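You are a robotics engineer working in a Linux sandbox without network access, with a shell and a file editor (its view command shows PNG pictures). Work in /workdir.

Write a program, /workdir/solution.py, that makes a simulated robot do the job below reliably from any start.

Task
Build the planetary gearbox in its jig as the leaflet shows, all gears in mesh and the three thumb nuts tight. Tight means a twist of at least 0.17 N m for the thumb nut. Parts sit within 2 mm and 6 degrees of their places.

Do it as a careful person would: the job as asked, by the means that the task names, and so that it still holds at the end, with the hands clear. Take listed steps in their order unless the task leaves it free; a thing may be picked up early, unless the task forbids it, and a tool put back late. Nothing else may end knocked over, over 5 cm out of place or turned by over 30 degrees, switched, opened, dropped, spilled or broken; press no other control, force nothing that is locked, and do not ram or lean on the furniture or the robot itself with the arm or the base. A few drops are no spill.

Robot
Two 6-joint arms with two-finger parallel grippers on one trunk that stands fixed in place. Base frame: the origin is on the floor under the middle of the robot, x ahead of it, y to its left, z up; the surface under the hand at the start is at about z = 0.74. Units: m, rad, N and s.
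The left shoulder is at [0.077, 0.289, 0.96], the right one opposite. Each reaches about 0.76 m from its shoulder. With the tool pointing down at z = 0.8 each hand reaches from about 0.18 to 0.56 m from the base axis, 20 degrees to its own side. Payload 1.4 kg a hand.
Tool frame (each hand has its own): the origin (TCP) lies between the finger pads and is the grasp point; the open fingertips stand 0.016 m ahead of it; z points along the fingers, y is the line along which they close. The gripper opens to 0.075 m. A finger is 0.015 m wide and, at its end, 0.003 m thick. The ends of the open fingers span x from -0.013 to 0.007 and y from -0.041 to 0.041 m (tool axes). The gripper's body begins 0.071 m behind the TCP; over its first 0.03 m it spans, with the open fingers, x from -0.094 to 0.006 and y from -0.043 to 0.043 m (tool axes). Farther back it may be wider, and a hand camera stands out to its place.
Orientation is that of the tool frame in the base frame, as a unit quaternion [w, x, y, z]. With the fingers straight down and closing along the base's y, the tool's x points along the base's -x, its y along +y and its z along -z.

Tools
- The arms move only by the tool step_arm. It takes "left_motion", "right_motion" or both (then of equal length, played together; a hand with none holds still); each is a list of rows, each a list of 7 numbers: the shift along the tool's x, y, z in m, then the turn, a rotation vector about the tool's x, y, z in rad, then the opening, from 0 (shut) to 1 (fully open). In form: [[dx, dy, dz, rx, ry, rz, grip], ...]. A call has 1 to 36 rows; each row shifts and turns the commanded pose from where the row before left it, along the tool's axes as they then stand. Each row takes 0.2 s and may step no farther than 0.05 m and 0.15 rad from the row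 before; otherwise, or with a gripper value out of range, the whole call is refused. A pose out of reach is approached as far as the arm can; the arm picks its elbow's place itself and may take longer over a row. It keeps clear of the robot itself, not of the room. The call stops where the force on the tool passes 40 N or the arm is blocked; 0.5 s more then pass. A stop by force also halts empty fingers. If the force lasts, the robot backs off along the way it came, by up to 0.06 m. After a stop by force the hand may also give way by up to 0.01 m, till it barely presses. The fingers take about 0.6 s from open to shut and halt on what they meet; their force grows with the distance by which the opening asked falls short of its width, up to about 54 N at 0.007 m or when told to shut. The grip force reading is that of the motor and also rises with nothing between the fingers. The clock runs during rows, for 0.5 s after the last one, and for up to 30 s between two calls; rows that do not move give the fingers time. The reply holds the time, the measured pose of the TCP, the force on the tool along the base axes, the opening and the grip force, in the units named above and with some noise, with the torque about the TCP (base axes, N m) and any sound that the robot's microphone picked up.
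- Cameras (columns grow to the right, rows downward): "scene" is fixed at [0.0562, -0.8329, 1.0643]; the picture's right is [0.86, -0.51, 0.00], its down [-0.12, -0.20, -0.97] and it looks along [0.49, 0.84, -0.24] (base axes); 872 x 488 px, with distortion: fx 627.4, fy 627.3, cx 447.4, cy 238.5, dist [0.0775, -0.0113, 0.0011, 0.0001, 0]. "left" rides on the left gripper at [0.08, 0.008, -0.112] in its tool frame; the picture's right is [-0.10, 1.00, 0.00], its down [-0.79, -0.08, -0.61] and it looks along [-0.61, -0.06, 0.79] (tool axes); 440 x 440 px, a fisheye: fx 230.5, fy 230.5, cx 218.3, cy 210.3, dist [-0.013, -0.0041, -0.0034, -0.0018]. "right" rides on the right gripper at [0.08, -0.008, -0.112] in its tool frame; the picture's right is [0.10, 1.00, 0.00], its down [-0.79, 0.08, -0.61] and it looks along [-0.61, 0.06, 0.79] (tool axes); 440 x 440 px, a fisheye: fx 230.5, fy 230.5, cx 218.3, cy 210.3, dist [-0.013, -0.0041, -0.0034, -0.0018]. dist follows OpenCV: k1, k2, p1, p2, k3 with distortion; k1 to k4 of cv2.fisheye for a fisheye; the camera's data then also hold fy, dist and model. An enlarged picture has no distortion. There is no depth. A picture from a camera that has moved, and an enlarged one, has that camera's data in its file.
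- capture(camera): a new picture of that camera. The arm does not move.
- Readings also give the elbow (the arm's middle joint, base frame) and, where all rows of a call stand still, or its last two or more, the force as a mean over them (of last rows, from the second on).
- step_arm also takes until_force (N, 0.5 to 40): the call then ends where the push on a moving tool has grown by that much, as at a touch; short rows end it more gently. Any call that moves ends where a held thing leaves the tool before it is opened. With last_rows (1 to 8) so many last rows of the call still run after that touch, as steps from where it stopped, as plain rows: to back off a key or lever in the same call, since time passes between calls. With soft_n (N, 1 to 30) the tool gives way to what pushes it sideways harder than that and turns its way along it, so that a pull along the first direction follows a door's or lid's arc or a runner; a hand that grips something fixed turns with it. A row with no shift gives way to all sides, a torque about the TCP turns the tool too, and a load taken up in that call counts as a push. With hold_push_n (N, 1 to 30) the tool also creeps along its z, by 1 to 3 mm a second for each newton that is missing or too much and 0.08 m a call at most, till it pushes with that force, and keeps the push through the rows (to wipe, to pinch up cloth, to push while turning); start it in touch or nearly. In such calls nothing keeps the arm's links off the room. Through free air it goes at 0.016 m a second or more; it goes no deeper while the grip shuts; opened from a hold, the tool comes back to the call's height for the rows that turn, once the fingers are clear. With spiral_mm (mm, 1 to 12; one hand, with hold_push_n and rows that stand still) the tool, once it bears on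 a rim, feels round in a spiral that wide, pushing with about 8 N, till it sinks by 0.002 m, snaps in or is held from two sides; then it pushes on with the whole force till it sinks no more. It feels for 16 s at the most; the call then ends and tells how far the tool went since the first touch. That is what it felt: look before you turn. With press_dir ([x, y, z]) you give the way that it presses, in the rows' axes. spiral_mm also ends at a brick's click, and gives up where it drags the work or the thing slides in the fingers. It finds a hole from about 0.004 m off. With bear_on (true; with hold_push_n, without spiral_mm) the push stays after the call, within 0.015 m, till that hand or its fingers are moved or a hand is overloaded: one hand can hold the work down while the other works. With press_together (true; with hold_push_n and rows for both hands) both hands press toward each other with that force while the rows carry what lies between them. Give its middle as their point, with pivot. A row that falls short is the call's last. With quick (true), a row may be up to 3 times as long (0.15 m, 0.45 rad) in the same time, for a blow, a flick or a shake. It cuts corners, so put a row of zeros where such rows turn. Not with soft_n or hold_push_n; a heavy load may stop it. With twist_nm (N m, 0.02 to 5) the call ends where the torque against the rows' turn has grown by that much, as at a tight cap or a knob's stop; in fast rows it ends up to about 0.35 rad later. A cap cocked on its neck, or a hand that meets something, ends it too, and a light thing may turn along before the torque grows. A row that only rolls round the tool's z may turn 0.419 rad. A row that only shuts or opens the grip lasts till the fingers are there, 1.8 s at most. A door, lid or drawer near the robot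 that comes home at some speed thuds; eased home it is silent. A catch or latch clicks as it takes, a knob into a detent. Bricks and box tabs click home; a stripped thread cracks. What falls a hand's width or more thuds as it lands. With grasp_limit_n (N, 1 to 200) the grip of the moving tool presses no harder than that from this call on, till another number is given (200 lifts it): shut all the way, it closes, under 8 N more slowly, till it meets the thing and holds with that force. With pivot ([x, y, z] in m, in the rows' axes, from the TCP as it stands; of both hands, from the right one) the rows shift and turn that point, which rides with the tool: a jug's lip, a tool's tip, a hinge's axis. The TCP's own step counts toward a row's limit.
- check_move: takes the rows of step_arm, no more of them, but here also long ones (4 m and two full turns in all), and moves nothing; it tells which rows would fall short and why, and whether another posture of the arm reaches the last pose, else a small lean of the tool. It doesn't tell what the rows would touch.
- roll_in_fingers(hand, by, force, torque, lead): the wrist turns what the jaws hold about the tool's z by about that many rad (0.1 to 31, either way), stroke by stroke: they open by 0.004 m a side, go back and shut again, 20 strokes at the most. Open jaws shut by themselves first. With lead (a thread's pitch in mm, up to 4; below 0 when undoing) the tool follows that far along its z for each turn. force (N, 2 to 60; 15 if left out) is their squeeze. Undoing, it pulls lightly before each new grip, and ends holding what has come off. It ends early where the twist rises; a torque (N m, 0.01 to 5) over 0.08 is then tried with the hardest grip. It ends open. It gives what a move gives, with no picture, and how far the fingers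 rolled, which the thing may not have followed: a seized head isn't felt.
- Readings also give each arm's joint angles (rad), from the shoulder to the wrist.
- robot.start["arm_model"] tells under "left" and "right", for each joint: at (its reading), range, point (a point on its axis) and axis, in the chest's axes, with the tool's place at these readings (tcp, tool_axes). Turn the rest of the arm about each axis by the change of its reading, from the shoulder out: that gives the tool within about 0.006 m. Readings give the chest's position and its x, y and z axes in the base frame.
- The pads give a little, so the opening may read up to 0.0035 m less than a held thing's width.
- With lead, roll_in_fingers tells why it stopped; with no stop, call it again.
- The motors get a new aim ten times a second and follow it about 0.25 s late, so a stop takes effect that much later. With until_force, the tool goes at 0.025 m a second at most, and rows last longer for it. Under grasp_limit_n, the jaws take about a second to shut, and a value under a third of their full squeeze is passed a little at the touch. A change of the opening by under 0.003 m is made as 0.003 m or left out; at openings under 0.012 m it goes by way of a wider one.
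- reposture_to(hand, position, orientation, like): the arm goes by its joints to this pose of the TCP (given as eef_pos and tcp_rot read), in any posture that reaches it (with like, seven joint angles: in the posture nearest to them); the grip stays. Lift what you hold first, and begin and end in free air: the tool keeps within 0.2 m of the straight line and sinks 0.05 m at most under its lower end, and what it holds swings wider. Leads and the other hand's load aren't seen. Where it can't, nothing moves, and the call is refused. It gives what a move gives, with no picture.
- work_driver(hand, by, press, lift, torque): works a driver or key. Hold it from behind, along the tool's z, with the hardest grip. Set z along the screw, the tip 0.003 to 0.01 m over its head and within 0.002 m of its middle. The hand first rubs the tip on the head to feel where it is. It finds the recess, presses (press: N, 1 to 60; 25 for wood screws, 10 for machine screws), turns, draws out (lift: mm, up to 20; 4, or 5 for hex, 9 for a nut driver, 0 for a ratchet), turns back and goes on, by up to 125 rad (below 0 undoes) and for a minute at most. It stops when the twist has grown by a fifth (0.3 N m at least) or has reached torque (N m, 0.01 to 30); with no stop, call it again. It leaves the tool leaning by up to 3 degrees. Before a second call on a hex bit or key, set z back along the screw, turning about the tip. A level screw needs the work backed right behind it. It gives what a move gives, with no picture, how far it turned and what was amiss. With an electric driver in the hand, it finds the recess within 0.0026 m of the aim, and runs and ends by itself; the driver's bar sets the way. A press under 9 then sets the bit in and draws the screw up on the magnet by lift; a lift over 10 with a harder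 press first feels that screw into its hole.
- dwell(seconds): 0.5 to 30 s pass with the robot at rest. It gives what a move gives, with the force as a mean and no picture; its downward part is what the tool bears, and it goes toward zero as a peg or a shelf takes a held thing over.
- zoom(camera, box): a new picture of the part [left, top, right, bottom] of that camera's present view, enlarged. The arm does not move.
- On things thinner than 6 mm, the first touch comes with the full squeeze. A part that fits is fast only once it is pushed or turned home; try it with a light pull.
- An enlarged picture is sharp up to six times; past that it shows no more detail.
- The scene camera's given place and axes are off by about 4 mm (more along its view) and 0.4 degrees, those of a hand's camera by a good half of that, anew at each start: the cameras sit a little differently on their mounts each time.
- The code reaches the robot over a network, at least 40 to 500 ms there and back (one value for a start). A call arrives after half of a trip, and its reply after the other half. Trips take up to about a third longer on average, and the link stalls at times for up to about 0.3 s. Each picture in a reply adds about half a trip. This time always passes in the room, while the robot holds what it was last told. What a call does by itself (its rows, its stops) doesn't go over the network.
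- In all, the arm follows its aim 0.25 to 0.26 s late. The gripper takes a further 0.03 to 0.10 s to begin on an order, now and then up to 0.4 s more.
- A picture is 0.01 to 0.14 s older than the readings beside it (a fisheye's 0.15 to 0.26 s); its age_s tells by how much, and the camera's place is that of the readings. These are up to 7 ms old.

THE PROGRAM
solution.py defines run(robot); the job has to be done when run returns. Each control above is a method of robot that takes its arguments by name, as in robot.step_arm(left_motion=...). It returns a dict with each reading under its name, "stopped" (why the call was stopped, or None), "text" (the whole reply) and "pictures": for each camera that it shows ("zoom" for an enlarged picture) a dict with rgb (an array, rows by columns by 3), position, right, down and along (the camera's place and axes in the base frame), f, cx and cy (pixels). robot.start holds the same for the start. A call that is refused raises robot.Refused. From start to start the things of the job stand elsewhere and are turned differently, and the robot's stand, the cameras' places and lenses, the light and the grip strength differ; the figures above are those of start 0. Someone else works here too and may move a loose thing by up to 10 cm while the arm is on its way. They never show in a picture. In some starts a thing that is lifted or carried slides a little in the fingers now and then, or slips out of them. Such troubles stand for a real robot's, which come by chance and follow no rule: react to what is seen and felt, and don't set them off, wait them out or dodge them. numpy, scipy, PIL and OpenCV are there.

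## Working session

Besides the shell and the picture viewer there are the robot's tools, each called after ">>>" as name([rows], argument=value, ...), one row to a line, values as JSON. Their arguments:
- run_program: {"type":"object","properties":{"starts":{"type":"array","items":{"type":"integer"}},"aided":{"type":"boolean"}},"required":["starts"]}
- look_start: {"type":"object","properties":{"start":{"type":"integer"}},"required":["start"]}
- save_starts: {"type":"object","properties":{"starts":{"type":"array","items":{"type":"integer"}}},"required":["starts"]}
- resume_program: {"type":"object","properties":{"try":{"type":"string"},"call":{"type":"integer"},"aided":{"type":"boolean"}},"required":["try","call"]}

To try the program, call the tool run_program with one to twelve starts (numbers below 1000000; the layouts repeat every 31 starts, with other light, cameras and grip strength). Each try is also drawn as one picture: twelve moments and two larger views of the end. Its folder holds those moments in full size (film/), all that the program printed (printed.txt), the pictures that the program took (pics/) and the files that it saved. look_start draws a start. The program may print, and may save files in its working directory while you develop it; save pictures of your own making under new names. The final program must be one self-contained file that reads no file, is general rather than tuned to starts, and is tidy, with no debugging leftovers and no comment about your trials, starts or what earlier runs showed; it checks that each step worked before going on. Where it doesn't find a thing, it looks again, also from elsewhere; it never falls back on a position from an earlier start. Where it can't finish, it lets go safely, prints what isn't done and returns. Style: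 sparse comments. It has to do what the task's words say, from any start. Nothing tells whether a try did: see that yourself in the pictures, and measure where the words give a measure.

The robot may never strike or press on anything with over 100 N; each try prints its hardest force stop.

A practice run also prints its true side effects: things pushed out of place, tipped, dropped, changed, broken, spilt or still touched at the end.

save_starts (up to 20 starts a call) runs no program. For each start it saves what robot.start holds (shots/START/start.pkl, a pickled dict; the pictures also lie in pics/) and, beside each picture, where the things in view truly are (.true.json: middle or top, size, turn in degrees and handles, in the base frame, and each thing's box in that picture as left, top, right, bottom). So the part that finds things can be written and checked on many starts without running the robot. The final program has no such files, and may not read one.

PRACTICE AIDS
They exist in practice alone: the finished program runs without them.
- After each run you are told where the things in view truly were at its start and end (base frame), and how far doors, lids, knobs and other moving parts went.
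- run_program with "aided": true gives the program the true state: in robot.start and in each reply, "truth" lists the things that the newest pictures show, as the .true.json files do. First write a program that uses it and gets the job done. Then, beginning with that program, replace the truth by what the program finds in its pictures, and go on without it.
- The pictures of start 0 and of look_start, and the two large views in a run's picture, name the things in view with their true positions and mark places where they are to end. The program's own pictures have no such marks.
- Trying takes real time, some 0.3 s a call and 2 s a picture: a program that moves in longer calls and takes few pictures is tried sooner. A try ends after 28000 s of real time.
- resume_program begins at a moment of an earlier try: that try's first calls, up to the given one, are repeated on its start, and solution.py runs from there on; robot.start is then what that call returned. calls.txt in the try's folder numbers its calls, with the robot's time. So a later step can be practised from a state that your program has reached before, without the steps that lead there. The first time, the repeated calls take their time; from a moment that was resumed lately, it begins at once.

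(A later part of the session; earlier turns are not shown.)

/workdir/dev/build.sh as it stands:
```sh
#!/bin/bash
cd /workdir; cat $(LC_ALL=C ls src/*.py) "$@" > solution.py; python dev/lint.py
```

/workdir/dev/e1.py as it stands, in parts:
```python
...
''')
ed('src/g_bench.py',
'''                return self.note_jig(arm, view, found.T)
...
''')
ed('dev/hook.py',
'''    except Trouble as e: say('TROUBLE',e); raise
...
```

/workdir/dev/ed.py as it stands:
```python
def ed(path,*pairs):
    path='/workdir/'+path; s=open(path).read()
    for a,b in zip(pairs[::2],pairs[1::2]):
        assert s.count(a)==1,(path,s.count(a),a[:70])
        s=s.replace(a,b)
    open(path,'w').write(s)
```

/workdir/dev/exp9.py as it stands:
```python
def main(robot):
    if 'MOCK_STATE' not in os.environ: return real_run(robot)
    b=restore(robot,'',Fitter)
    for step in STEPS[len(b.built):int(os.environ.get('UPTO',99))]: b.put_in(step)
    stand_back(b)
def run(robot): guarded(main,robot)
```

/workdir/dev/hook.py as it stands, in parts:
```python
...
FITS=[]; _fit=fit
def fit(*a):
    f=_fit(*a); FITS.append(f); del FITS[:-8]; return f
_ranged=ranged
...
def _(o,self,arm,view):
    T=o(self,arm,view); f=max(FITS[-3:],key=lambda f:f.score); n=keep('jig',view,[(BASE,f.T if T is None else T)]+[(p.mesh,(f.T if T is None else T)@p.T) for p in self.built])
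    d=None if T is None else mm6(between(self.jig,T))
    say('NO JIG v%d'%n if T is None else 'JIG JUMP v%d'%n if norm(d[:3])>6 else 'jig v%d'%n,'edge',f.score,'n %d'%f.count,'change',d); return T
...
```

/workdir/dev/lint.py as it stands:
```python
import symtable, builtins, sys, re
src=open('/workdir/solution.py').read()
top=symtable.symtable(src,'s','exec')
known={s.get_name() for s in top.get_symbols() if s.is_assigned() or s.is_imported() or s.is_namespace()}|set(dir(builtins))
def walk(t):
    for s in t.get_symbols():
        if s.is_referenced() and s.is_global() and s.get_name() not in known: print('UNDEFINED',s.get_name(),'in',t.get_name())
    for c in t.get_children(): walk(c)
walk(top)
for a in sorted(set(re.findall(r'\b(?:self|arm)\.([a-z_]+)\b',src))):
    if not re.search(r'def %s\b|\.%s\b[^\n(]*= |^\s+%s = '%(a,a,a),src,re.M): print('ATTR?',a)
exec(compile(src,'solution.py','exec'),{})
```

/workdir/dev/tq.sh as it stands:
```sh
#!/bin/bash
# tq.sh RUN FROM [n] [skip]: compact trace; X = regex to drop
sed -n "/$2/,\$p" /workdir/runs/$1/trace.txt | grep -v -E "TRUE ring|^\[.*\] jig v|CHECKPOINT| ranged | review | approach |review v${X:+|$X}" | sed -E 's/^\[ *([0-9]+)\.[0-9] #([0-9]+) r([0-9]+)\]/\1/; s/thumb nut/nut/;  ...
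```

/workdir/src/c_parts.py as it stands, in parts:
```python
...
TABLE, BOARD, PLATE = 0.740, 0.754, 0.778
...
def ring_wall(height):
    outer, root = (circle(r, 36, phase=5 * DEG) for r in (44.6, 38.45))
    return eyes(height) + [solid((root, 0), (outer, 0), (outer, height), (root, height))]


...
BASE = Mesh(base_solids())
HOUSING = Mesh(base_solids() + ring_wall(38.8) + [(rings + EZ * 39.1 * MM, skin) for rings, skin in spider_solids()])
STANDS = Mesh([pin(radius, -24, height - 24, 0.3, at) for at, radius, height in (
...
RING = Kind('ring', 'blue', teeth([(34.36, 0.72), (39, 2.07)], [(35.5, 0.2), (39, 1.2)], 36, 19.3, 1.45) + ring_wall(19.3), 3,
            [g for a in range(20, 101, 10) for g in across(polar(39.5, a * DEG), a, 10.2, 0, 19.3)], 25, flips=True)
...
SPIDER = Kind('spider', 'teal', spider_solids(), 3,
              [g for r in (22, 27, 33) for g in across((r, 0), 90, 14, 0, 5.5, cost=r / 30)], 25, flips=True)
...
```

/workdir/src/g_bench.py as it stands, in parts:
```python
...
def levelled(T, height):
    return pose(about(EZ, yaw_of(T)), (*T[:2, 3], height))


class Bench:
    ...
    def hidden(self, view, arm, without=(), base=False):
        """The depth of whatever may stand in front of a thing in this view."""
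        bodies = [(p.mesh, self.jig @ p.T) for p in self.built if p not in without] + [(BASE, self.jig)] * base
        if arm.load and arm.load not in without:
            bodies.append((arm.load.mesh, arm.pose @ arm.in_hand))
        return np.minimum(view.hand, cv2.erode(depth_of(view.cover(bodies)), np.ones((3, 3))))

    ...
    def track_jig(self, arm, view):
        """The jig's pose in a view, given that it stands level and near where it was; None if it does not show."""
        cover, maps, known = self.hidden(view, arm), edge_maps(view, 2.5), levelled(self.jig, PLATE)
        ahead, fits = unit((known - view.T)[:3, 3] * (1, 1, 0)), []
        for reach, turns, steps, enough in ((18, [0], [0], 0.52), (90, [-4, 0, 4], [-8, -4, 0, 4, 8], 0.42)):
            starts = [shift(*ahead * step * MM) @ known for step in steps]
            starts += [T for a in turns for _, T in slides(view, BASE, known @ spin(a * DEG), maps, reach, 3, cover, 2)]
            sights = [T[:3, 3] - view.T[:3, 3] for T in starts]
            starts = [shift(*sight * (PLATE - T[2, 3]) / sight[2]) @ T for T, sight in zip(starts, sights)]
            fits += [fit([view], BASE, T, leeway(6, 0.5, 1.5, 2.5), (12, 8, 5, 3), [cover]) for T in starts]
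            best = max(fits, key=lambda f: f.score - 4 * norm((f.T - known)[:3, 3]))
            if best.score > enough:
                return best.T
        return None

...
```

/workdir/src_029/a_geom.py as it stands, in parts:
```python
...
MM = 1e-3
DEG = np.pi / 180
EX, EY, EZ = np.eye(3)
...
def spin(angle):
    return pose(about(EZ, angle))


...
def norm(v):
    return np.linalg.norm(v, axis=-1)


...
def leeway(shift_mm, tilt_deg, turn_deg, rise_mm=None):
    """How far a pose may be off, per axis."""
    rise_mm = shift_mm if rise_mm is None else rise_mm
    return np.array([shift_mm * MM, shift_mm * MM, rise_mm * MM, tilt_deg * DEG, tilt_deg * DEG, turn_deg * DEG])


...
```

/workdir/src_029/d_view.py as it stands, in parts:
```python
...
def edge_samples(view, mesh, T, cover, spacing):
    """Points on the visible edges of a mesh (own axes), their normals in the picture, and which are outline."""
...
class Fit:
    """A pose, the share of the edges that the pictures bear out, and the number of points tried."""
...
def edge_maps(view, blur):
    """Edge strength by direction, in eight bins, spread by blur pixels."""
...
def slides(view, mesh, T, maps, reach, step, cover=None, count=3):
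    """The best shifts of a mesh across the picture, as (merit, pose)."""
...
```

```bash
cd /workdir/dev; python - <<'E'
from ed import ed
ed('src/c_parts.py','ring_wall(38.8) + [(rings + EZ * 39.1 * MM, skin)','ring_wall(38.5) + [(rings + EZ * 38.6 * MM, skin)')
ed('src/g_bench.py',
'''        cover, maps, known = self.hidden(view, arm), edge_maps(view, 2.5), levelled(self.jig, PLATE)
''','''        mesh, cover, maps, known = BASE, self.hidden(view, arm), edge_maps(view, 2.5), levelled(self.jig, PLATE)
        if any(p.kind is SPIDER for p in self.built) and len(edge_samples(view, BASE, known, cover, 4.0)[0]) < 250:
            mesh, cover = HOUSING, self.hidden(view, arm, [p for p in self.built if p.kind in (RING, SPIDER)])
''',
'''slides(view, BASE, known @ spin(a * DEG), maps, reach, 3, cover, 2)]
''','''slides(view, mesh, known @ spin(a * DEG), maps, reach, 3, cover, 2)]
''',
'''            fits += [fit([view], BASE, T, leeway(6, 0.5, 1.5, 2.5), (12, 8, 5, 3), [cover]) for T in starts]
            best = max(fits, key=lambda f: f.score - 4 * norm((f.T - known)[:3, 3]))
''','''            fits += [fit([view], mesh, T, leeway(6, 0.5, 1.5, 2.5), (12, 8, 5, 3), [cover]) for T in starts]
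            best = max((f for f in fits if f.count > 90), key=lambda f: f.score - 4 * norm((f.T - known)[:3, 3]), default=Fit(known))
''')
ed('dev/hook.py','''T=o(self,arm,view); f=max(FITS[-3:],key=lambda f:f.score);''','''del FITS[:]; T=o(self,arm,view); f=next((f for f in FITS if f.T is T),None) or max(FITS,key=lambda f:f.score);''','del FITS[:-8]','del FITS[:-20]')
E
cd ..; OMP_NUM_THREADS=1 python dev/t53.py | python -c "
import sys,re,numpy as np
R=np.array([[float(x) for x in re.search(r'\[(.*?)\]',l)[1].split()] for l in sys.stdin]); print(np.median(R,0),np.percentile(abs(R),90,axis=0))"
grep -h -E "\] (jig|JIG JUMP) v" runs/029_start1{55,6?,70,73,80,81}/trace.txt | awk '{for(i=1;i<=NF;i++) if($i=="n" && $(i+1)<130) c++} END{print c, NR}'; python - <<'E'
import re,glob
for f in sorted(glob.glob('runs/029*/trace.txt')+glob.glob('runs/027*/trace.txt')):
    st=-1;o=[]
    for l in open(f):
        m=re.search(r'=== STEP (\d+)',l)
        if m: st=int(m[1])
        m=re.search(r'\] jig v\d+ edge (\S+) n (\d+)',l)
        if m and st<14 and int(m[2])<200: o.append((st,int(m[2])))
    if o: print(f,o[:8])
E
```

```text
[-0.1 -0.1  0.1] [0.5 0.5 0.5]
63 2519
```

```bash
cd /workdir; ls runs | grep -E "^0(19|2[0-9])" | awk -F_start '{a[$1]=a[$1]" "$2"("$2%31")"} END{for(k in a) print k,a[k]}' | sort; dev/build.sh dev/hook.py dev/exp9.py; export OMP_NUM_THREADS=1; (timeout 560 python dev/mock.py runs/029_start181/state_15.pkl a 2>&1 | tail -5 &  timeout 560 python dev/mock.py runs/029_start170/state_15.pkl b 2>&1 | tail -5; wait); grep -h -E "STEP|FREE|CRED|TROUBLE|CRASH|NO JIG|END|JUMP|SCREW" mock/[ab]/trace.txt | cut -c1-110 | head -40
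```

```text
020  0(0) 1(1) 11(11) 12(12) 13(13) 14(14) 16(16) 18(18) 21(21) 4(4) 6(6) 7(7)
021  0(0) 11(11) 12(12) 21(21) 23(23) 24(24) 3(3) 5(5) 6(6) 8(8)
022  0(0) 1(1) 11(11) 12(12) 21(21) 23(23) 24(24) 3(3) 4(4) 5(5) 6(6) 9(9)
023  0(0) 12(12) 13(13) 14(14) 15(15) 16(16) 17(17) 21(21) 24(24) 4(4) 5(5) 7(7)
024  0(0)
025  0(0)
026  0(0)
027  124(0) 126(2) 132(8) 142(18) 143(19) 144(20) 146(22) 150(26) 151(27) 152(28) 153(29) 154(30)
028  150(26)
029  155(0) 160(5) 163(8) 164(9) 165(10) 170(15) 173(18) 177(22) 180(25) 181(26) 183(28) 184(29)
ATTR? told
done 1106.6000000000874 191.67882065
  File "/workdir/solution.py", line 1984, in put_in
    raise Defeat(reason)
Defeat: a thumb nut cannot be gripped

done 1140.300000000089 195.575037811
[   0.5 #894 r0] === STEP 16 thumb nut
[  27.6 #918 r6] SCREW left pitch 56 range 18 -70 [52.0 0.0 50.9]
[ 436.4 #1372 r79] SCREW left pitch 35 range 35 -85 [-26.0 45.0 44.8]
[ 783.0 #1719 r129] SCREW right pitch 42 range 86 -26 [-26.0 -45.0 44.6]
[ 983.9 #1916 r157] TROUBLE a thumb nut cannot be gripped
[ 983.9 #1916 r157] SCREW right pitch 42 range 86 -26 [-26.0 -45.0 42.4]
[ 992.7 #1929 r159] TROUBLE a thumb nut cannot be gripped
[ 992.7 #1929 r159] SCREW right pitch 42 range 86 -26 [-26.0 -45.0 42.4]
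[1000.9 #1942 r161] TROUBLE a thumb nut cannot be gripped
[1000.9 #1942 r161] SCREW right pitch 42 range 86 -26 [-26.0 -45.0 42.4]
[1009.1 #1955 r163] TROUBLE a thumb nut cannot be gripped
[1009.1 #1955 r163] SCREW right pitch 42 range 86 -26 [-26.0 -45.0 42.4]
[1017.3 #1968 r165] TROUBLE a thumb nut cannot be gripped
[1017.3 #1968 r165] SCREW right pitch 42 range 86 -26 [-26.0 -45.0 42.4]
[1025.5 #1981 r167] TROUBLE a thumb nut cannot be gripped
[1025.5 #1981 r167] SCREW right pitch 42 range 86 -26 [-26.0 -45.0 42.4]
[1033.7 #1994 r169] TROUBLE a thumb nut cannot be gripped
[1033.7 #1994 r169] SCREW right pitch 42 range 86 -26 [-26.0 -45.0 42.4]
[1041.9 #2007 r171] TROUBLE a thumb nut cannot be gripped
[1041.9 #2007 r171] SCREW right pitch 42 range 86 -26 [-26.0 -45.0 42.4]
[1050.1 #2020 r173] TROUBLE a thumb nut cannot be gripped
[1050.1 #2020 r173] SCREW right pitch 42 range 86 -26 [-26.0 -45.0 42.4]
[1058.3 #2033 r175] TROUBLE a thumb nut cannot be gripped
[1058.3 #2033 r175] SCREW right pitch 42 range 86 -26 [-26.0 -45.0 42.4]
[1066.5 #2046 r177] TROUBLE a thumb nut cannot be gripped
[1066.5 #2046 r177] SCREW right pitch 42 range 86 -26 [-26.0 -45.0 42.4]
[1074.7 #2059 r179] TROUBLE a thumb nut cannot be gripped
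[1074.7 #2059 r179] SCREW right pitch 42 range 86 -26 [-26.0 -45.0 42.4]
[1082.9 #2072 r181] TROUBLE a thumb nut cannot be gripped
[1082.9 #2072 r181] SCREW right pitch 42 range 86 -26 [-26.0 -45.0 42.4]
[1091.1 #2085 r183] TROUBLE a thumb nut cannot be gripped
[1091.1 #2085 r184] SCREW right pitch 42 range 86 -26 [-26.0 -45.0 42.4]
[1099.3 #2098 r186] TROUBLE a thumb nut cannot be gripped
[1099.3 #2098 r186] SCREW right pitch 42 range 86 -26 [-26.0 -45.0 42.4]
[1107.5 #2111 r188] TROUBLE a thumb nut cannot be gripped
[1107.5 #2111 r188] SCREW right pitch 42 range 86 -26 [-26.0 -45.0 42.4]
[1115.7 #2124 r190] TROUBLE a thumb nut cannot be gripped
[1115.7 #2124 r190] SCREW right pitch 42 range 86 -26 [-26.0 -45.0 42.4]
[1123.9 #2137 r192] TROUBLE a thumb nut cannot be gripped
[1123.9 #2137 r192] SCREW right pitch 42 range 86 -26 [-26.0 -45.0 42.4]
```

```bash
cd /workdir; grep -h -E "STEP|FREE|CRED|CRASH|NO JIG|END|JUMP" mock/[ab]/trace.txt | cut -c1-110 | head; cp -r src src_030
```

```text
[   0.5 #894 r0] === STEP 16 thumb nut
[1140.3 #2163 r196] CRASH Traceback (most recent call last):
    for step in STEPS[len(b.built):int(os.environ.get('UPTO',99))]: b.put_in(step)
    i=len(self.built); say('=== STEP',i,step.kind.name); o(self,step); checkpoint(self,str(i))
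[1140.3 #2163 r196] END cpu 195.57
[   0.5 #1011 r0] === STEP 16 thumb nut
[1079.7 #2172 r186] === STEP 17 crank
[1106.6 #2196 r194] END cpu 191.68
```

>>> run_program(starts=[177,183,184,187,189,192,197,205,209,212,213,216], aided=true)

```text
start 177: the program ran to its end; ended at 1106 s after 892 calls; force stops 0; side effects: none; picture: runs/030_start177/film.png
truly, at the start (base frame, m): output bearing middle [0.464, -0.15, 0.758], turned 36.0 degrees; output carrier middle [0.668, -0.279, 0.774], turned -78.0 degrees; middle carrier middle [0.58, -0.327, 0.77], turned -110.0 degrees; middle sun gear middle [0.47, -0.29, 0.768], turned -137.0 degrees; input sun gear middle [0.607, -0.245, 0.77], turned -166.0 degrees; planet gear middle [0.535, 0.21, 0.76], turned -54.0 degrees; planet gear middle [0.447, -0.071, 0.754], turned -127.0 degrees; planet gear middle [0.58, 0.067, 0.76], turned -170.0 degrees; planet gear middle [0.447, 0.164, 0.754], turned -157.0 degrees; planet gear middle [0.457, -0.023, 0.76], turned -38.0 degrees; planet gear middle [0.447, -0.237, 0.754], turned -68.0 degrees; ring gear middle [0.666, 0.194, 0.764], turned 19.0 degrees; ring gear middle [0.685, 0.013, 0.764], turned 97.0 degrees; gearbox spider middle [0.663, -0.408, 0.767], turned -82.0 degrees; hand crank middle [0.539, -0.505, 0.754], turned -131.0 degrees; thumb nut middle [0.558, -0.389, 0.761], turned -171.0 degrees
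truly, at the end (base frame, m): output bearing middle [0.591, -0.13, 0.776], turned 51.0 degrees; output carrier middle [0.629, -0.111, 0.79], turned 14.0 degrees; middle carrier middle [0.58, -0.327, 0.77], turned -110.0 degrees; middle sun gear middle [0.613, -0.107, 0.805], turned -24.0 degrees; input sun gear middle [0.607, -0.245, 0.77], turned -166.0 degrees; planet gear middle [0.481, -0.049, 0.76], turned -173.0 degrees; planet gear middle [0.607, -0.151, 0.784], turned 60.0 degrees; planet gear middle [0.591, -0.177, 0.784], turned -139.0 degrees; planet gear middle [0.599, -0.123, 0.793], turned 85.0 degrees; planet gear middle [0.622, -0.088, 0.791], turned -14.0 degrees; planet gear middle [0.573, -0.109, 0.784], turned -155.0 degrees; ring gear middle [0.667, 0.194, 0.764], turned 19.0 degrees; ring gear middle [0.685, 0.013, 0.764], turned 97.0 degrees; gearbox spider middle [0.663, -0.408, 0.767], turned -82.0 degrees; hand crank middle [0.539, -0.505, 0.754], turned -131.0 degrees; thumb nut middle [0.558, -0.389, 0.761], turned -171.0 degrees
Stopped: the planet cannot be put in as it is held. Not done: planet, planet, ring, middle carrier, input sun, planet, planet, planet, ring, spider, thumb nut, thumb nut, thumb nut, crank.

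start 183: the program ran to its end; ended at 1985 s after 1372 calls; force stops 0; side effects: none; picture: runs/030_start183/film.png
truly, at the start (base frame, m): output bearing middle [0.539, -0.435, 0.753], turned -6.0 degrees; output carrier middle [0.643, -0.231, 0.772], turned 137.0 degrees; middle carrier middle [0.53, -0.277, 0.77], turned -110.0 degrees; middle sun gear middle [0.489, -0.358, 0.768], turned 101.0 degrees; input sun gear middle [0.556, -0.209, 0.77], turned -14.0 degrees; planet gear middle [0.479, 0.024, 0.76], turned -97.0 degrees; planet gear middle [0.45, 0.083, 0.76], turned 50.0 degrees; planet gear middle [0.519, 0.069, 0.76], turned 82.0 degrees; planet gear middle [0.456, 0.292, 0.746], turned -10.0 degrees; planet gear middle [0.505, 0.295, 0.746], turned 11.0 degrees; planet gear middle [0.406, -0.069, 0.76], turned 179.0 degrees; ring gear middle [0.628, 0.284, 0.761], turned 84.0 degrees; ring gear middle [0.621, 0.14, 0.764], turned -170.0 degrees; gearbox spider middle [0.613, -0.358, 0.767], turned -82.0 degrees; hand crank middle [0.413, -0.379, 0.768], turned -122.0 degrees; thumb nut middle [0.503, -0.207, 0.761], turned 43.0 degrees
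truly, at the end (base frame, m): output bearing middle [0.54, -0.08, 0.776], turned 87.0 degrees; output carrier middle [0.536, -0.085, 0.778], turned 138.0 degrees; middle carrier middle [0.545, -0.077, 0.806], turned -48.0 degrees; middle sun gear middle [0.54, -0.08, 0.799], turned 132.0 degrees; input sun gear middle [0.54, -0.08, 0.819], turned -44.0 degrees; planet gear middle [0.564, -0.085, 0.791], turned -112.0 degrees; planet gear middle [0.533, -0.058, 0.791], turned -22.0 degrees; planet gear middle [0.558, -0.064, 0.809], turned 80.0 degrees; planet gear middle [0.546, -0.104, 0.809], turned 141.0 degrees; planet gear middle [0.517, -0.073, 0.809], turned 22.0 degrees; planet gear middle [0.524, -0.098, 0.791], turned -140.0 degrees; ring gear middle [0.548, -0.08, 0.807], turned -90.0 degrees; ring gear middle [0.537, -0.087, 0.788], turned 150.0 degrees; gearbox spider middle [0.534, -0.069, 0.82], turned 30.0 degrees; hand crank middle [0.528, -0.084, 0.839], turned -164.0 degrees; thumb nut middle [0.515, -0.035, 0.83], turned 10.0 degrees
The gearbox is built and its thumb nuts are tight.

start 184: the program ran to its end; ended at 2139 s after 1224 calls; force stops 0; side effects: none; picture: runs/030_start184/film.png
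truly, at the start (base frame, m): output bearing middle [0.546, -0.18, 0.758], turned -103.0 degrees; output carrier middle [0.618, -0.229, 0.774], turned -78.0 degrees; middle carrier middle [0.53, -0.277, 0.77], turned -110.0 degrees; middle sun gear middle [0.414, -0.125, 0.768], turned 95.0 degrees; input sun gear middle [0.362, -0.276, 0.751], turned -89.0 degrees; planet gear middle [0.431, 0.206, 0.76], turned 141.0 degrees; planet gear middle [0.554, 0.289, 0.746], turned -2.0 degrees; planet gear middle [0.423, 0.024, 0.76], turned 88.0 degrees; planet gear middle [0.396, 0.263, 0.753], turned 80.0 degrees; planet gear middle [0.498, 0.067, 0.76], turned -48.0 degrees; planet gear middle [0.506, 0.295, 0.746], turned -134.0 degrees; ring gear middle [0.675, 0.254, 0.76], turned -138.0 degrees; ring gear middle [0.605, 0.105, 0.764], turned 6.0 degrees; gearbox spider middle [0.613, -0.358, 0.767], turned -82.0 degrees; hand crank middle [0.497, -0.449, 0.754], turned 152.0 degrees; thumb nut middle [0.514, -0.383, 0.761], turned 62.0 degrees
truly, at the end (base frame, m): output bearing middle [0.541, -0.081, 0.776], turned -117.0 degrees; output carrier middle [0.546, -0.078, 0.778], turned -58.0 degrees; middle carrier middle [0.545, -0.077, 0.806], turned -49.0 degrees; middle sun gear middle [0.541, -0.081, 0.799], turned 72.0 degrees; input sun gear middle [0.541, -0.081, 0.819], turned 47.0 degrees; planet gear middle [0.518, -0.073, 0.809], turned 80.0 degrees; planet gear middle [0.546, -0.105, 0.809], turned 20.0 degrees; planet gear middle [0.542, -0.105, 0.791], turned 98.0 degrees; planet gear middle [0.559, -0.065, 0.809], turned 51.0 degrees; planet gear middle [0.561, -0.068, 0.791], turned -52.0 degrees; planet gear middle [0.52, -0.07, 0.791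], turned -141.0 degrees; ring gear middle [0.537, -0.088, 0.807], turned 149.0 degrees; ring gear middle [0.537, -0.074, 0.788], turned 29.0 degrees; gearbox spider middle [0.535, -0.07, 0.82], turned 29.0 degrees; hand crank middle [0.532, -0.09, 0.839], turned -133.0 degrees; thumb nut middle [0.516, -0.035, 0.83], turned 99.0 degrees
The gearbox is built and its thumb nuts are tight.

start 187: the program ran to its end; ended at 1814 s after 1034 calls; force stops 0; side effects: none; picture: runs/030_start187/film.png
truly, at the start (base frame, m): output bearing middle [0.399, 0.183, 0.758], turned 103.0 degrees; output carrier middle [0.54, -0.098, 0.772], turned 14.0 degrees; middle carrier middle [0.48, -0.177, 0.77], turned -110.0 degrees; middle sun gear middle [0.335, -0.103, 0.753], turned 88.0 degrees; input sun gear middle [0.39, -0.193, 0.77], turned 73.0 degrees; planet gear middle [0.472, 0.384, 0.746], turned -56.0 degrees; planet gear middle [0.448, 0.258, 0.76], turned -79.0 degrees; planet gear middle [0.441, 0.13, 0.76], turned 105.0 degrees; planet gear middle [0.458, 0.201, 0.76], turned 20.0 degrees; planet gear middle [0.37, 0.254, 0.76], turned -5.0 degrees; planet gear middle [0.406, 0.353, 0.76], turned 90.0 degrees; ring gear middle [0.572, 0.378, 0.762], turned 94.0 degrees; ring gear middle [0.556, 0.169, 0.764], turned -94.0 degrees; gearbox spider middle [0.563, -0.258, 0.767], turned -82.0 degrees; hand crank middle [0.367, 0.036, 0.768], turned 161.0 degrees; thumb nut middle [0.444, -0.287, 0.761], turned -70.0 degrees
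truly, at the end (base frame, m): output bearing middle [0.49, 0.02, 0.776], turned 41.0 degrees; output carrier middle [0.487, 0.024, 0.778], turned 41.0 degrees; middle carrier middle [0.495, 0.023, 0.806], turned -46.0 degrees; middle sun gear middle [0.491, 0.02, 0.799], turned -46.0 degrees; input sun gear middle [0.491, 0.02, 0.819], turned 28.0 degrees; planet gear middle [0.508, 0.036, 0.809], turned -105.0 degrees; planet gear middle [0.467, 0.026, 0.809], turned -104.0 degrees; planet gear middle [0.497, -0.004, 0.809], turned 45.0 degrees; planet gear middle [0.514, 0.024, 0.791], turned 23.0 degrees; planet gear middle [0.482, -0.003, 0.791], turned -7.0 degrees; planet gear middle [0.475, 0.038, 0.791], turned 83.0 degrees; ring gear middle [0.487, 0.026, 0.788], turned 30.0 degrees; ring gear middle [0.498, 0.019, 0.807], turned -90.0 degrees; gearbox spider middle [0.484, 0.031, 0.82], turned 30.0 degrees; hand crank middle [0.479, 0.013, 0.839], turned -152.0 degrees; thumb nut middle [0.464, -0.025, 0.83], turned -104.0 degrees
The gearbox is built and its thumb nuts are tight.

start 189: the program ran to its end; ended at 1474 s after 988 calls; force stops 0; side effects: none; picture: runs/030_start189/film.png
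truly, at the start (base frame, m): output bearing middle [0.381, -0.203, 0.758], turned -110.0 degrees; output carrier middle [0.596, -0.199, 0.772], turned 76.0 degrees; middle carrier middle [0.48, -0.277, 0.77], turned -110.0 degrees; middle sun gear middle [0.339, -0.301, 0.759], turned -127.0 degrees; input sun gear middle [0.374, -0.023, 0.77], turned 175.0 degrees; planet gear middle [0.53, 0.292, 0.746], turned -82.0 degrees; planet gear middle [0.402, 0.237, 0.76], turned -93.0 degrees; planet gear middle [0.441, 0.037, 0.76], turned 98.0 degrees; planet gear middle [0.347, 0.243, 0.754], turned 59.0 degrees; planet gear middle [0.347, 0.027, 0.754], turned 156.0 degrees; planet gear middle [0.428, 0.106, 0.76], turned 124.0 degrees; ring gear middle [0.556, 0.206, 0.764], turned -84.0 degrees; ring gear middle [0.556, 0.069, 0.764], turned -94.0 degrees; gearbox spider middle [0.563, -0.358, 0.767], turned -82.0 degrees; hand crank middle [0.473, -0.386, 0.768], turned -85.0 degrees; thumb nut middle [0.358, -0.106, 0.761], turned -8.0 degrees
truly, at the end (base frame, m): output bearing middle [0.49, -0.08, 0.776], turned 70.0 degrees; output carrier middle [0.484, -0.08, 0.778], turned 90.0 degrees; middle carrier middle [0.496, -0.08, 0.806], turned -86.0 degrees; middle sun gear middle [0.49, -0.08, 0.799], turned 154.0 degrees; input sun gear middle [0.49, -0.08, 0.819], turned -162.0 degrees; planet gear middle [0.477, -0.061, 0.809], turned -85.0 degrees; planet gear middle [0.514, -0.079, 0.809], turned -26.0 degrees; planet gear middle [0.466, -0.08, 0.791], turned 13.0 degrees; planet gear middle [0.479, -0.102, 0.809], turned -55.0 degrees; planet gear middle [0.502, -0.101, 0.791], turned -78.0 degrees; planet gear middle [0.502, -0.059, 0.791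], turned 133.0 degrees; ring gear middle [0.498, -0.081, 0.807], turned -90.0 degrees; ring gear middle [0.498, -0.081, 0.788], turned -90.0 degrees; gearbox spider middle [0.483, -0.069, 0.82], turned 30.0 degrees; hand crank middle [0.502, -0.076, 0.839], turned 18.0 degrees; thumb nut middle [0.542, -0.081, 0.83], turned -79.0 degrees
The gearbox is built and its thumb nuts are tight.

start 192: the program ran to its end; ended at 3800 s after 2599 calls; force stops 0; side effects: gb planet3 on the floor; picture: runs/030_start192/film.png
truly, at the start (base frame, m): output bearing middle [0.476, -0.043, 0.758], turned 105.0 degrees; output carrier middle [0.7, -0.1, 0.772], turned 163.0 degrees; middle carrier middle [0.58, -0.327, 0.77], turned -110.0 degrees; middle sun gear middle [0.498, -0.255, 0.768], turned -83.0 degrees; input sun gear middle [0.495, -0.312, 0.77], turned -99.0 degrees; planet gear middle [0.541, -0.004, 0.76], turned -84.0 degrees; planet gear middle [0.548, 0.108, 0.76], turned -79.0 degrees; planet gear middle [0.447, 0.144, 0.754], turned 155.0 degrees; planet gear middle [0.448, 0.245, 0.746], turned 134.0 degrees; planet gear middle [0.491, -0.097, 0.76], turned 110.0 degrees; planet gear middle [0.515, 0.216, 0.76], turned -75.0 degrees; ring gear middle [0.69, 0.187, 0.764], turned -8.0 degrees; ring gear middle [0.634, 0.008, 0.764], turned 89.0 degrees; gearbox spider middle [0.663, -0.408, 0.767], turned -82.0 degrees; hand crank middle [0.569, -0.425, 0.768], turned 58.0 degrees; thumb nut middle [0.445, -0.399, 0.75], turned -70.0 degrees
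truly, at the end (base frame, m): 
Stopped: the planet is not where it was thought to be. Not done: planet, ring, spider, thumb nut, thumb nut, thumb nut, crank.

start 197: the program ran to its end; ended at 1868 s after 1306 calls; force stops 0; side effects: none; picture: runs/030_start197/film.png
truly, at the start (base frame, m): output bearing middle [0.428, 0.035, 0.758], turned 22.0 degrees; output carrier middle [0.626, -0.14, 0.772], turned 31.0 degrees; middle carrier middle [0.53, -0.227, 0.77], turned -110.0 degrees; middle sun gear middle [0.367, -0.127, 0.75], turned 22.0 degrees; input sun gear middle [0.544, -0.135, 0.77], turned -106.0 degrees; planet gear middle [0.51, 0.311, 0.76], turned -87.0 degrees; planet gear middle [0.55, 0.209, 0.76], turned -43.0 degrees; planet gear middle [0.421, 0.085, 0.76], turned -68.0 degrees; planet gear middle [0.398, 0.156, 0.754], turned -62.0 degrees; planet gear middle [0.43, -0.037, 0.76], turned -172.0 degrees; planet gear middle [0.408, 0.315, 0.76], turned -135.0 degrees; ring gear middle [0.667, 0.335, 0.758], turned -79.0 degrees; ring gear middle [0.606, 0.119, 0.764], turned -94.0 degrees; gearbox spider middle [0.613, -0.308, 0.767], turned -82.0 degrees; hand crank middle [0.513, -0.353, 0.768], turned -35.0 degrees; thumb nut middle [0.395, -0.24, 0.75], turned -56.0 degrees
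truly, at the end (base frame, m): output bearing middle [0.539, -0.03, 0.776], turned -29.0 degrees; output carrier middle [0.537, -0.025, 0.778], turned 30.0 degrees; middle carrier middle [0.545, -0.028, 0.806], turned -63.0 degrees; middle sun gear middle [0.539, -0.03, 0.799], turned -124.0 degrees; input sun gear middle [0.54, -0.03, 0.819], turned -132.0 degrees; planet gear middle [0.538, -0.054, 0.809], turned 168.0 degrees; planet gear middle [0.528, -0.009, 0.791], turned -74.0 degrees; planet gear middle [0.563, -0.03, 0.791], turned -74.0 degrees; planet gear middle [0.561, -0.019, 0.809], turned -160.0 degrees; planet gear middle [0.527, -0.051, 0.791], turned -103.0 degrees; planet gear middle [0.519, -0.017, 0.809], turned -101.0 degrees; ring gear middle [0.547, -0.03, 0.807], turned -90.0 degrees; ring gear middle [0.547, -0.03, 0.788], turned -90.0 degrees; gearbox spider middle [0.533, -0.019, 0.82], turned 30.0 degrees; hand crank middle [0.548, -0.02, 0.839], turned 48.0 degrees; thumb nut middle [0.514, 0.015, 0.83], turned -79.0 degrees
The gearbox is built and its thumb nuts are tight.

start 205: the program ran to its end; ended at 1926 s after 1138 calls; force stops 0; side effects: none; picture: runs/030_start205/film.png
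truly, at the start (base frame, m): output bearing middle [0.515, -0.192, 0.758], turned -90.0 degrees; output carrier middle [0.644, -0.248, 0.772], turned 112.0 degrees; middle carrier middle [0.53, -0.277, 0.77], turned -110.0 degrees; middle sun gear middle [0.437, -0.106, 0.768], turned -28.0 degrees; input sun gear middle [0.411, -0.268, 0.77], turned 133.0 degrees; planet gear middle [0.449, 0.096, 0.76], turned 170.0 degrees; planet gear middle [0.437, 0.045, 0.76], turned -112.0 degrees; planet gear middle [0.502, 0.019, 0.76], turned -114.0 degrees; planet gear middle [0.417, 0.145, 0.76], turned 177.0 degrees; planet gear middle [0.407, 0.289, 0.746], turned -154.0 degrees; planet gear middle [0.412, 0.24, 0.76], turned 23.0 degrees; ring gear middle [0.608, 0.264, 0.764], turned -58.0 degrees; ring gear middle [0.606, 0.069, 0.764], turned -94.0 degrees; gearbox spider middle [0.613, -0.358, 0.767], turned -82.0 degrees; hand crank middle [0.52, -0.373, 0.768], turned 111.0 degrees; thumb nut middle [0.441, -0.42, 0.761], turned -62.0 degrees
truly, at the end (base frame, m): output bearing middle [0.54, -0.081, 0.776], turned -98.0 degrees; output carrier middle [0.535, -0.082, 0.778], turned 110.0 degrees; middle carrier middle [0.544, -0.076, 0.806], turned -40.0 degrees; middle sun gear middle [0.54, -0.08, 0.799], turned -40.0 degrees; input sun gear middle [0.54, -0.08, 0.819], turned -99.0 degrees; planet gear middle [0.518, -0.088, 0.791], turned -146.0 degrees; planet gear middle [0.559, -0.096, 0.791], turned -146.0 degrees; planet gear middle [0.517, -0.076, 0.809], turned -116.0 degrees; planet gear middle [0.545, -0.057, 0.791], turned -115.0 degrees; planet gear middle [0.548, -0.103, 0.809], turned -146.0 degrees; planet gear middle [0.556, -0.062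, 0.809], turned 6.0 degrees; ring gear middle [0.548, -0.08, 0.807], turned -90.0 degrees; ring gear middle [0.548, -0.08, 0.788], turned -90.0 degrees; gearbox spider middle [0.534, -0.069, 0.82], turned 30.0 degrees; hand crank middle [0.528, -0.085, 0.839], turned -159.0 degrees; thumb nut middle [0.514, -0.126, 0.83], turned -47.0 degrees
The gearbox is built and its thumb nuts are tight.

start 209: the program ran to its end; ended at 1703 s after 1335 calls; force stops 0; side effects: none; picture: runs/030_start209/film.png
truly, at the start (base frame, m): output bearing middle [0.543, -0.295, 0.758], turned 46.0 degrees; output carrier middle [0.668, -0.179, 0.774], turned -78.0 degrees; middle carrier middle [0.58, -0.227, 0.77], turned -110.0 degrees; middle sun gear middle [0.488, -0.316, 0.768], turned 65.0 degrees; input sun gear middle [0.447, -0.403, 0.756], turned 177.0 degrees; planet gear middle [0.463, 0.24, 0.76], turned -2.0 degrees; planet gear middle [0.531, 0.07, 0.76], turned 139.0 degrees; planet gear middle [0.485, 0.146, 0.76], turned -95.0 degrees; planet gear middle [0.472, 0.059, 0.76], turned -165.0 degrees; planet gear middle [0.476, 0.35, 0.746], turned -96.0 degrees; planet gear middle [0.527, 0.318, 0.76], turned -9.0 degrees; ring gear middle [0.666, 0.27, 0.764], turned 39.0 degrees; ring gear middle [0.656, 0.119, 0.764], turned -94.0 degrees; gearbox spider middle [0.663, -0.308, 0.767], turned -82.0 degrees; hand crank middle [0.483, -0.099, 0.768], turned -115.0 degrees; thumb nut middle [0.521, -0.406, 0.747], turned 22.0 degrees
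truly, at the end (base frame, m): output bearing middle [0.59, -0.03, 0.776], turned 100.0 degrees; output carrier middle [0.594, -0.028, 0.778], turned -62.0 degrees; middle carrier middle [0.593, -0.026, 0.806], turned -38.0 degrees; middle sun gear middle [0.59, -0.03, 0.799], turned 82.0 degrees; input sun gear middle [0.59, -0.03, 0.819], turned 147.0 degrees; planet gear middle [0.598, -0.052, 0.809], turned -120.0 degrees; planet gear middle [0.61, -0.019, 0.791], turned 109.0 degrees; planet gear middle [0.588, -0.054, 0.791], turned -101.0 degrees; planet gear middle [0.569, -0.017, 0.791], turned 137.0 degrees; planet gear middle [0.566, -0.027, 0.809], turned -60.0 degrees; planet gear middle [0.604, -0.011, 0.809], turned -59.0 degrees; ring gear middle [0.586, -0.023, 0.788], turned 30.0 degrees; ring gear middle [0.597, -0.03, 0.807], turned -90.0 degrees; gearbox spider middle [0.583, -0.019, 0.82], turned 30.0 degrees; hand crank middle [0.578, -0.036, 0.839], turned -153.0 degrees; thumb nut middle [0.563, -0.075, 0.83], turned 27.0 degrees
The gearbox is built and its thumb nuts are tight.

start 212: the program ran to its end; ended at 1844 s after 1368 calls; force stops 0; side effects: none; picture: runs/030_start212/film.png
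truly, at the start (base frame, m): output bearing middle [0.562, 0.208, 0.758], turned 18.0 degrees; output carrier middle [0.668, -0.129, 0.774], turned -78.0 degrees; middle carrier middle [0.58, -0.177, 0.77], turned -110.0 degrees; middle sun gear middle [0.471, 0.02, 0.768], turned -110.0 degrees; input sun gear middle [0.495, -0.162, 0.77], turned -99.0 degrees; planet gear middle [0.511, 0.206, 0.76], turned 20.0 degrees; planet gear middle [0.488, -0.033, 0.76], turned 18.0 degrees; planet gear middle [0.515, 0.368, 0.76], turned -89.0 degrees; planet gear middle [0.446, 0.322, 0.753], turned 112.0 degrees; planet gear middle [0.512, 0.157, 0.76], turned -169.0 degrees; planet gear middle [0.444, 0.076, 0.753], turned -51.0 degrees; ring gear middle [0.673, 0.337, 0.764], turned 170.0 degrees; ring gear middle [0.662, 0.195, 0.764], turned -106.0 degrees; gearbox spider middle [0.663, -0.258, 0.767], turned -82.0 degrees; hand crank middle [0.538, -0.35, 0.754], turned 173.0 degrees; thumb nut middle [0.5, -0.105, 0.761], turned 125.0 degrees
truly, at the end (base frame, m): output carrier middle [0.595, 0.022, 0.778], turned -70.0 degrees; middle carrier middle [0.593, 0.024, 0.806], turned -40.0 degrees; middle sun gear middle [0.59, 0.02, 0.799], turned -41.0 degrees; input sun gear middle [0.59, 0.02, 0.819], turned -98.0 degrees; planet gear middle [0.612, 0.028, 0.791], turned 64.0 degrees; planet gear middle [0.566, 0.024, 0.809], turned -178.0 degrees; planet gear middle [0.605, 0.039, 0.809], turned -147.0 degrees; planet gear middle [0.585, -0.003, 0.791], turned -175.0 degrees; planet gear middle [0.598, -0.003, 0.809], turned -118.0 degrees; ring gear middle [0.586, 0.013, 0.788], turned 150.0 degrees; ring gear middle [0.598, 0.02, 0.807], turned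 -90.0 degrees; gearbox spider middle [0.583, 0.031, 0.82], turned 30.0 degrees; hand crank middle [0.578, 0.015, 0.839], turned -159.0 degrees; thumb nut middle [0.564, -0.025, 0.83], turned 177.0 degrees; thumb nut middle [0.642, 0.02, 0.83], turned -134.0 degrees; thumb nut middle [0.564, 0.065, 0.83], turned 129.0 degrees
The gearbox is built and its thumb nuts are tight.

start 213: the program ran to its end; ended at 1703 s after 1209 calls; force stops 0; side effects: none; picture: runs/030_start213/film.png
truly, at the start (base frame, m): output bearing middle [0.424, -0.309, 0.758], turned 91.0 degrees; output carrier middle [0.598, -0.147, 0.772], turned -174.0 degrees; middle carrier middle [0.53, -0.227, 0.77], turned -110.0 degrees; middle sun gear middle [0.441, -0.022, 0.768], turned -6.0 degrees; input sun gear middle [0.484, -0.152, 0.77], turned -6.0 degrees; planet gear middle [0.561, 0.264, 0.76], turned 176.0 degrees; planet gear middle [0.556, 0.347, 0.746], turned 76.0 degrees; planet gear middle [0.55, 0.129, 0.76], turned 144.0 degrees; planet gear middle [0.439, 0.346, 0.746], turned 36.0 degrees; planet gear middle [0.493, 0.139, 0.76], turned -70.0 degrees; planet gear middle [0.391, 0.177, 0.753], turned 91.0 degrees; ring gear middle [0.685, 0.31, 0.758], turned -110.0 degrees; ring gear middle [0.639, 0.126, 0.764], turned -5.0 degrees; gearbox spider middle [0.613, -0.308, 0.767], turned -82.0 degrees; hand crank middle [0.518, -0.317, 0.768], turned 76.0 degrees; thumb nut middle [0.427, 0.057, 0.761], turned 13.0 degrees
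truly, at the end (base frame, m): output bearing middle [0.54, -0.03, 0.776], turned 108.0 degrees; output carrier middle [0.542, -0.036, 0.778], turned -162.0 degrees; middle carrier middle [0.546, -0.029, 0.806], turned -77.0 degrees; middle sun gear middle [0.54, -0.03, 0.799], turned -18.0 degrees; input sun gear middle [0.541, -0.031, 0.819], turned 22.0 degrees; planet gear middle [0.524, -0.013, 0.809], turned 107.0 degrees; planet gear middle [0.517, -0.025, 0.791], turned 38.0 degrees; planet gear middle [0.564, -0.025, 0.809], turned 77.0 degrees; planet gear middle [0.556, -0.013, 0.791], turned -50.0 degrees; planet gear middle [0.533, -0.053, 0.809], turned -12.0 degrees; ring gear middle [0.536, -0.037, 0.807], turned 150.0 degrees; ring gear middle [0.536, -0.024, 0.788], turned 30.0 degrees; gearbox spider middle [0.534, -0.019, 0.82], turned 30.0 degrees; hand crank middle [0.553, -0.026, 0.839], turned 21.0 degrees; thumb nut middle [0.514, -0.075, 0.83], turned 7.0 degrees; thumb nut middle [0.515, 0.015, 0.83], turned 1.0 degrees
The gearbox is built and its thumb nuts are tight.

start 216: the program ran to its end; ended at 663 s after 497 calls; force stops 0; side effects: none; picture: runs/030_start216/film.png
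truly, at the start (base frame, m): output bearing middle [0.493, -0.334, 0.758], turned 152.0 degrees; output carrier middle [0.689, -0.207, 0.772], turned 179.0 degrees; middle carrier middle [0.58, -0.277, 0.77], turned -110.0 degrees; middle sun gear middle [0.483, -0.408, 0.768], turned -78.0 degrees; input sun gear middle [0.496, -0.178, 0.77], turned 92.0 degrees; planet gear middle [0.46, 0.282, 0.753], turned -15.0 degrees; planet gear middle [0.554, 0.119, 0.76], turned -68.0 degrees; planet gear middle [0.515, 0.229, 0.76], turned -3.0 degrees; planet gear middle [0.543, 0.296, 0.746], turned -42.0 degrees; planet gear middle [0.447, -0.049, 0.754], turned -55.0 degrees; planet gear middle [0.461, 0.011, 0.76], turned 114.0 degrees; ring gear middle [0.665, 0.255, 0.764], turned -153.0 degrees; ring gear middle [0.655, 0.093, 0.764], turned -91.0 degrees; gearbox spider middle [0.663, -0.358, 0.767], turned -82.0 degrees; hand crank middle [0.592, -0.19, 0.768], turned 88.0 degrees; thumb nut middle [0.587, -0.46, 0.747], turned 110.0 degrees
truly, at the end (base frame, m): output bearing middle [0.59, -0.09, 0.781], turned 148.0 degrees; output carrier middle [0.591, -0.096, 0.784], turned -169.0 degrees; middle carrier middle [0.594, -0.085, 0.815], turned -72.0 degrees; middle sun gear middle [0.59, -0.088, 0.804], turned -77.0 degrees; input sun gear middle [0.588, -0.086, 0.827], turned 56.0 degrees; planet gear middle [0.484, -0.001, 0.76], turned -136.0 degrees; planet gear middle [0.567, -0.081, 0.795], turned -123.0 degrees; planet gear middle [0.595, -0.112, 0.798], turned -123.0 degrees; planet gear middle [0.57, -0.071, 0.812], turned 6.0 degrees; planet gear middle [0.583, -0.11, 0.818], turned 136.0 degrees; planet gear middle [0.608, -0.073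, 0.795], turned 81.0 degrees; ring gear middle [0.586, -0.097, 0.793], turned 150.0 degrees; ring gear middle [0.655, 0.093, 0.764], turned -91.0 degrees; gearbox spider middle [0.663, -0.358, 0.767], turned -82.0 degrees; hand crank middle [0.592, -0.19, 0.768], turned 88.0 degrees; thumb nut middle [0.587, -0.46, 0.747], turned 110.0 degrees
Stopped: the gearbox is no longer in its jig. Not done: planet, ring, spider, thumb nut, thumb nut, thumb nut, crank.
```

```bash
cd /workdir; W=135 X="jig v|STOP|scan v|SURVEY|lacking" dev/tq.sh 030_start177 "STEP 3" 75
```

```text
189 === STEP 3 planet
189 PICK planet right lean 28 in part 28 tilt 0 w 26.50 slack 1.17
198 id v85 planet OK edge 0.61 col 0.68 n 812 tilt 0 [-135.5 106.3 -17.7] low 753.4
202 lower [1.1 -0.5 16.8 -0.3 -0.1 -0.3] -> [1.5 -0.6 0.2 -0.3 -0.2 -0.4] F [0.4 1.1 0.9]
203 picked width 25.5 [1.7 0.6 -0.6 0.1 -0.4 -0.2] [-1.5 -0.5 1.8]
203 goal [21.2 11.9 7.2 -45.2] drop 0.00 lean 28 slack 0.45
203 TRUE planet gear [20.0 20.6 35.2] yaw -74 tilt 0
211 held v89 planet edge 0.56 width 25.5 change [-0.7 -0.8 1.5 0.3 -0.2 0.2]
211 goal [21.1 12.4 7.2 -44.3] drop 0.00 lean 28 slack 0.46
217 lower [-0.2 0.2 11.9 0.0 -0.0 -0.1] -> [-0.7 0.0 -1.6 0.0 0.1 -0.0] F [-6.2 -2.8 -0.1]
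217 held v94 planet edge 0.61 width 25.5 change [-0.1 0.0 0.2 0.0 0.0 0.0]
217 on course [-0.7 -0.4 -0.8 -0.0 0.1 -0.1]
219 lower [-0.7 -0.3 1.2 -0.0 0.1 -0.1] -> [-0.9 0.1 0.1 -0.2 0.1 -0.0] F [-4.3 -1.9 1.6]
219 release tilt 0 lean 28
219 TRUE planet gear [17.3 21.7 15.0] yaw -73 tilt 0
222 id v97 planet OK edge 0.65 col 0.80 n 510 tilt 0 [19.9 12.4 13.4] low 785.7
222 PLACED planet [-0.5 0.1 -0.4 0.0 -0.2 0.1]
222 === STEP 4 planet
222 PICK planet right lean 27 in part 35 tilt 53 w 26.50 slack 0.31
232 id v99 planet OK edge 0.66 col 0.95 n 772 tilt 51 [-140.1 293.7 -22.1] low 742.2
237 lower [-0.0 -0.3 18.4 0.0 -0.1 0.0] -> [0.0 -0.1 -0.4 -0.1 -0.0 0.1] F [-2.1 -1.6 0.2]
239 picked width 24.8 [-0.6 0.7 -0.2 -0.2 -0.0 0.1] [-0.5 -0.4 2.5]
239 goal [-20.5 12.0 7.2 -104.3] drop 0.00 lean 35 slack 1.05
239 TRUE planet gear [-23.1 23.4 35.7] yaw 50 tilt 1
250 held v103 planet edge 0.58 width 24.8 change [1.0 -0.2 2.0 -1.4 0.6 -1.7]
250 goal [-20.7 11.8 7.2 -106.2] drop 4.11 lean 36 slack 1.05
257 lower [-0.0 0.4 9.8 -0.3 -0.0 -0.1] -> [1.0 -0.5 7.0 -0.0 -0.4 -0.2] F [1.1 1.2 2.5]
257 TRUE output carrier [1.7 12.9 2.5] yaw -63 tilt 5
257 TRUE middle sun gear [-5.3 8.8 23.4] yaw -101 tilt 5
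257 TRUE planet gear [16.5 21.2 16.5] yaw -69 tilt 4
260 WIGGLE 1.50 [-2.1 2.0 -4.4 0.6 -0.2 0.2] F [-4.1 -2.3 0.0]
260 TRUE output carrier [1.7 12.9 2.5] yaw -65 tilt 1
260 TRUE middle sun gear [-4.3 10.8 22.5] yaw -103 tilt 1
260 TRUE planet gear [17.5 21.2 14.5] yaw -71 tilt 1
262 lower [-2.1 2.0 2.6 0.6 -0.2 0.2] -> [-0.1 1.9 0.9 0.5 0.1 0.2] F [-5.4 -1.7 3.4]
262 held v108 planet edge 0.53 width 24.7 change [-2.3 0.2 0.4 -0.4 -12.3 -0.7]
262 OFF COURSE [1.4 2.8 2.3 -0.2 -12.2 1.0]
262 TRUE output carrier [0.5 13.5 13.0] yaw -65 tilt 2
262 TRUE middle sun gear [-4.4 10.4 33.9] yaw -102 tilt 2
262 TRUE planet gear [-25.6 24.0 33.0] yaw 46 tilt 11
262 TRUE planet gear [16.4 20.8 27.0] yaw -70 tilt 2
264 held v112 planet edge 0.53 width 24.7 change [0.0 -0.0 0.2 0.0 0.7 -0.0]
264 goal [-16.1 -17.8 7.2 -43.1] drop 0.00 lean 24 slack 0.60
264 TRUE output carrier [2.3 8.1 20.0] yaw -6 tilt 5
264 TRUE middle sun gear [2.4 4.1 41.0] yaw -44 tilt 5
264 TRUE planet gear [-20.4 -6.4 37.0] yaw 107 tilt 2
264 TRUE planet gear [4.9 27.1 31.1] yaw -12 tilt 5
271 held v117 planet edge 0.57 width 24.7 change [0.3 -0.0 -0.1 0.2 1.1 -0.0]
271 goal [-10.9 -21.3 7.2 -43.1] drop 0.00 lean 25 slack 0.56
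271 TRUE output carrier [6.6 8.7 20.6] yaw -3 tilt 1
271 TRUE middle sun gear [6.6 2.7 41.6] yaw -41 tilt 1
271 TRUE planet gear [8.3 26.8 33.5] yaw -9 tilt 1
274 TRUE output carrier [5.7 6.7 21.6] yaw -3 tilt 8
274 TRUE middle sun gear [4.7 -1.3 41.6] yaw -40 tilt 8
274 TRUE planet gear [6.3 23.7 36.5] yaw -9 tilt 8
275 TRUE output carrier [7.7 7.7 21.6] yaw -2 tilt 8
275 TRUE middle sun gear [6.7 -0.3 41.6] yaw -40 tilt 8
277 TRUE output carrier [15.5 18.8 12.6] yaw 3 tilt 53
277 TRUE middle sun gear [2.4 25.6 27.5] yaw -82 tilt 53
277 TRUE planet gear [-14.4 12.4 15.5] yaw 114 tilt 50
277 TRUE planet gear [14.2 41.8 13.5] yaw 11 tilt 49
278 lower [0.1 -0.1 13.4 0.0 -0.4 0.2] -> [-0.0 0.3 -1.7 -0.0 -0.3 0.4] F [-2.6 -1.2 -0.1]
278 TROUBLE the planet lost
280 FREE FINGERS 5.94 0.00 75.00
282 id v121 planet no edge 0.67 col 0.00 n 431 tilt 50 [-10.8 -3.5 18.5] low 783.1
282 id v122 planet OK edge 0.32 col 0.85 n 337 tilt 48 [27.9 34.5 4.5] low 769.3
282 PICK planet right lean 42 in part 42 tilt 0 w 26.50 slack 0.58
290 id v124 planet OK edge 0.62 col 0.60 n 808 tilt 0 [-11.3 196.2 -19.4] low 753.0
294 lower [0.5 -0.4 14.8 -0.1 -0.2 -0.4] -> [0.6 -0.2 -0.7 -0.0 -0.3 -0.4] F [-1.3 -1.6 1.3]
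295 picked width 25.5 [2.0 0.7 -0.6 0.1 -0.6 -0.5] [-0.1 0.4 0.6]
295 goal [-10.9 -21.3 7.2 16.9] drop 0.00 lean 43 slack 0.98
295 TRUE planet gear [-14.7 -10.3 35.0] yaw -133 tilt 0
303 held v128 planet edge 0.59 width 25.5 change [-0.6 -0.4 1.1 -0.0 -0.2 0.0]
303 goal [-23.8 1.3 7.2 -23.1] drop 0.00 lean 42 slack 1.15
303 TRUE planet gear [-27.9 10.9 35.5] yaw -172 tilt 0
```

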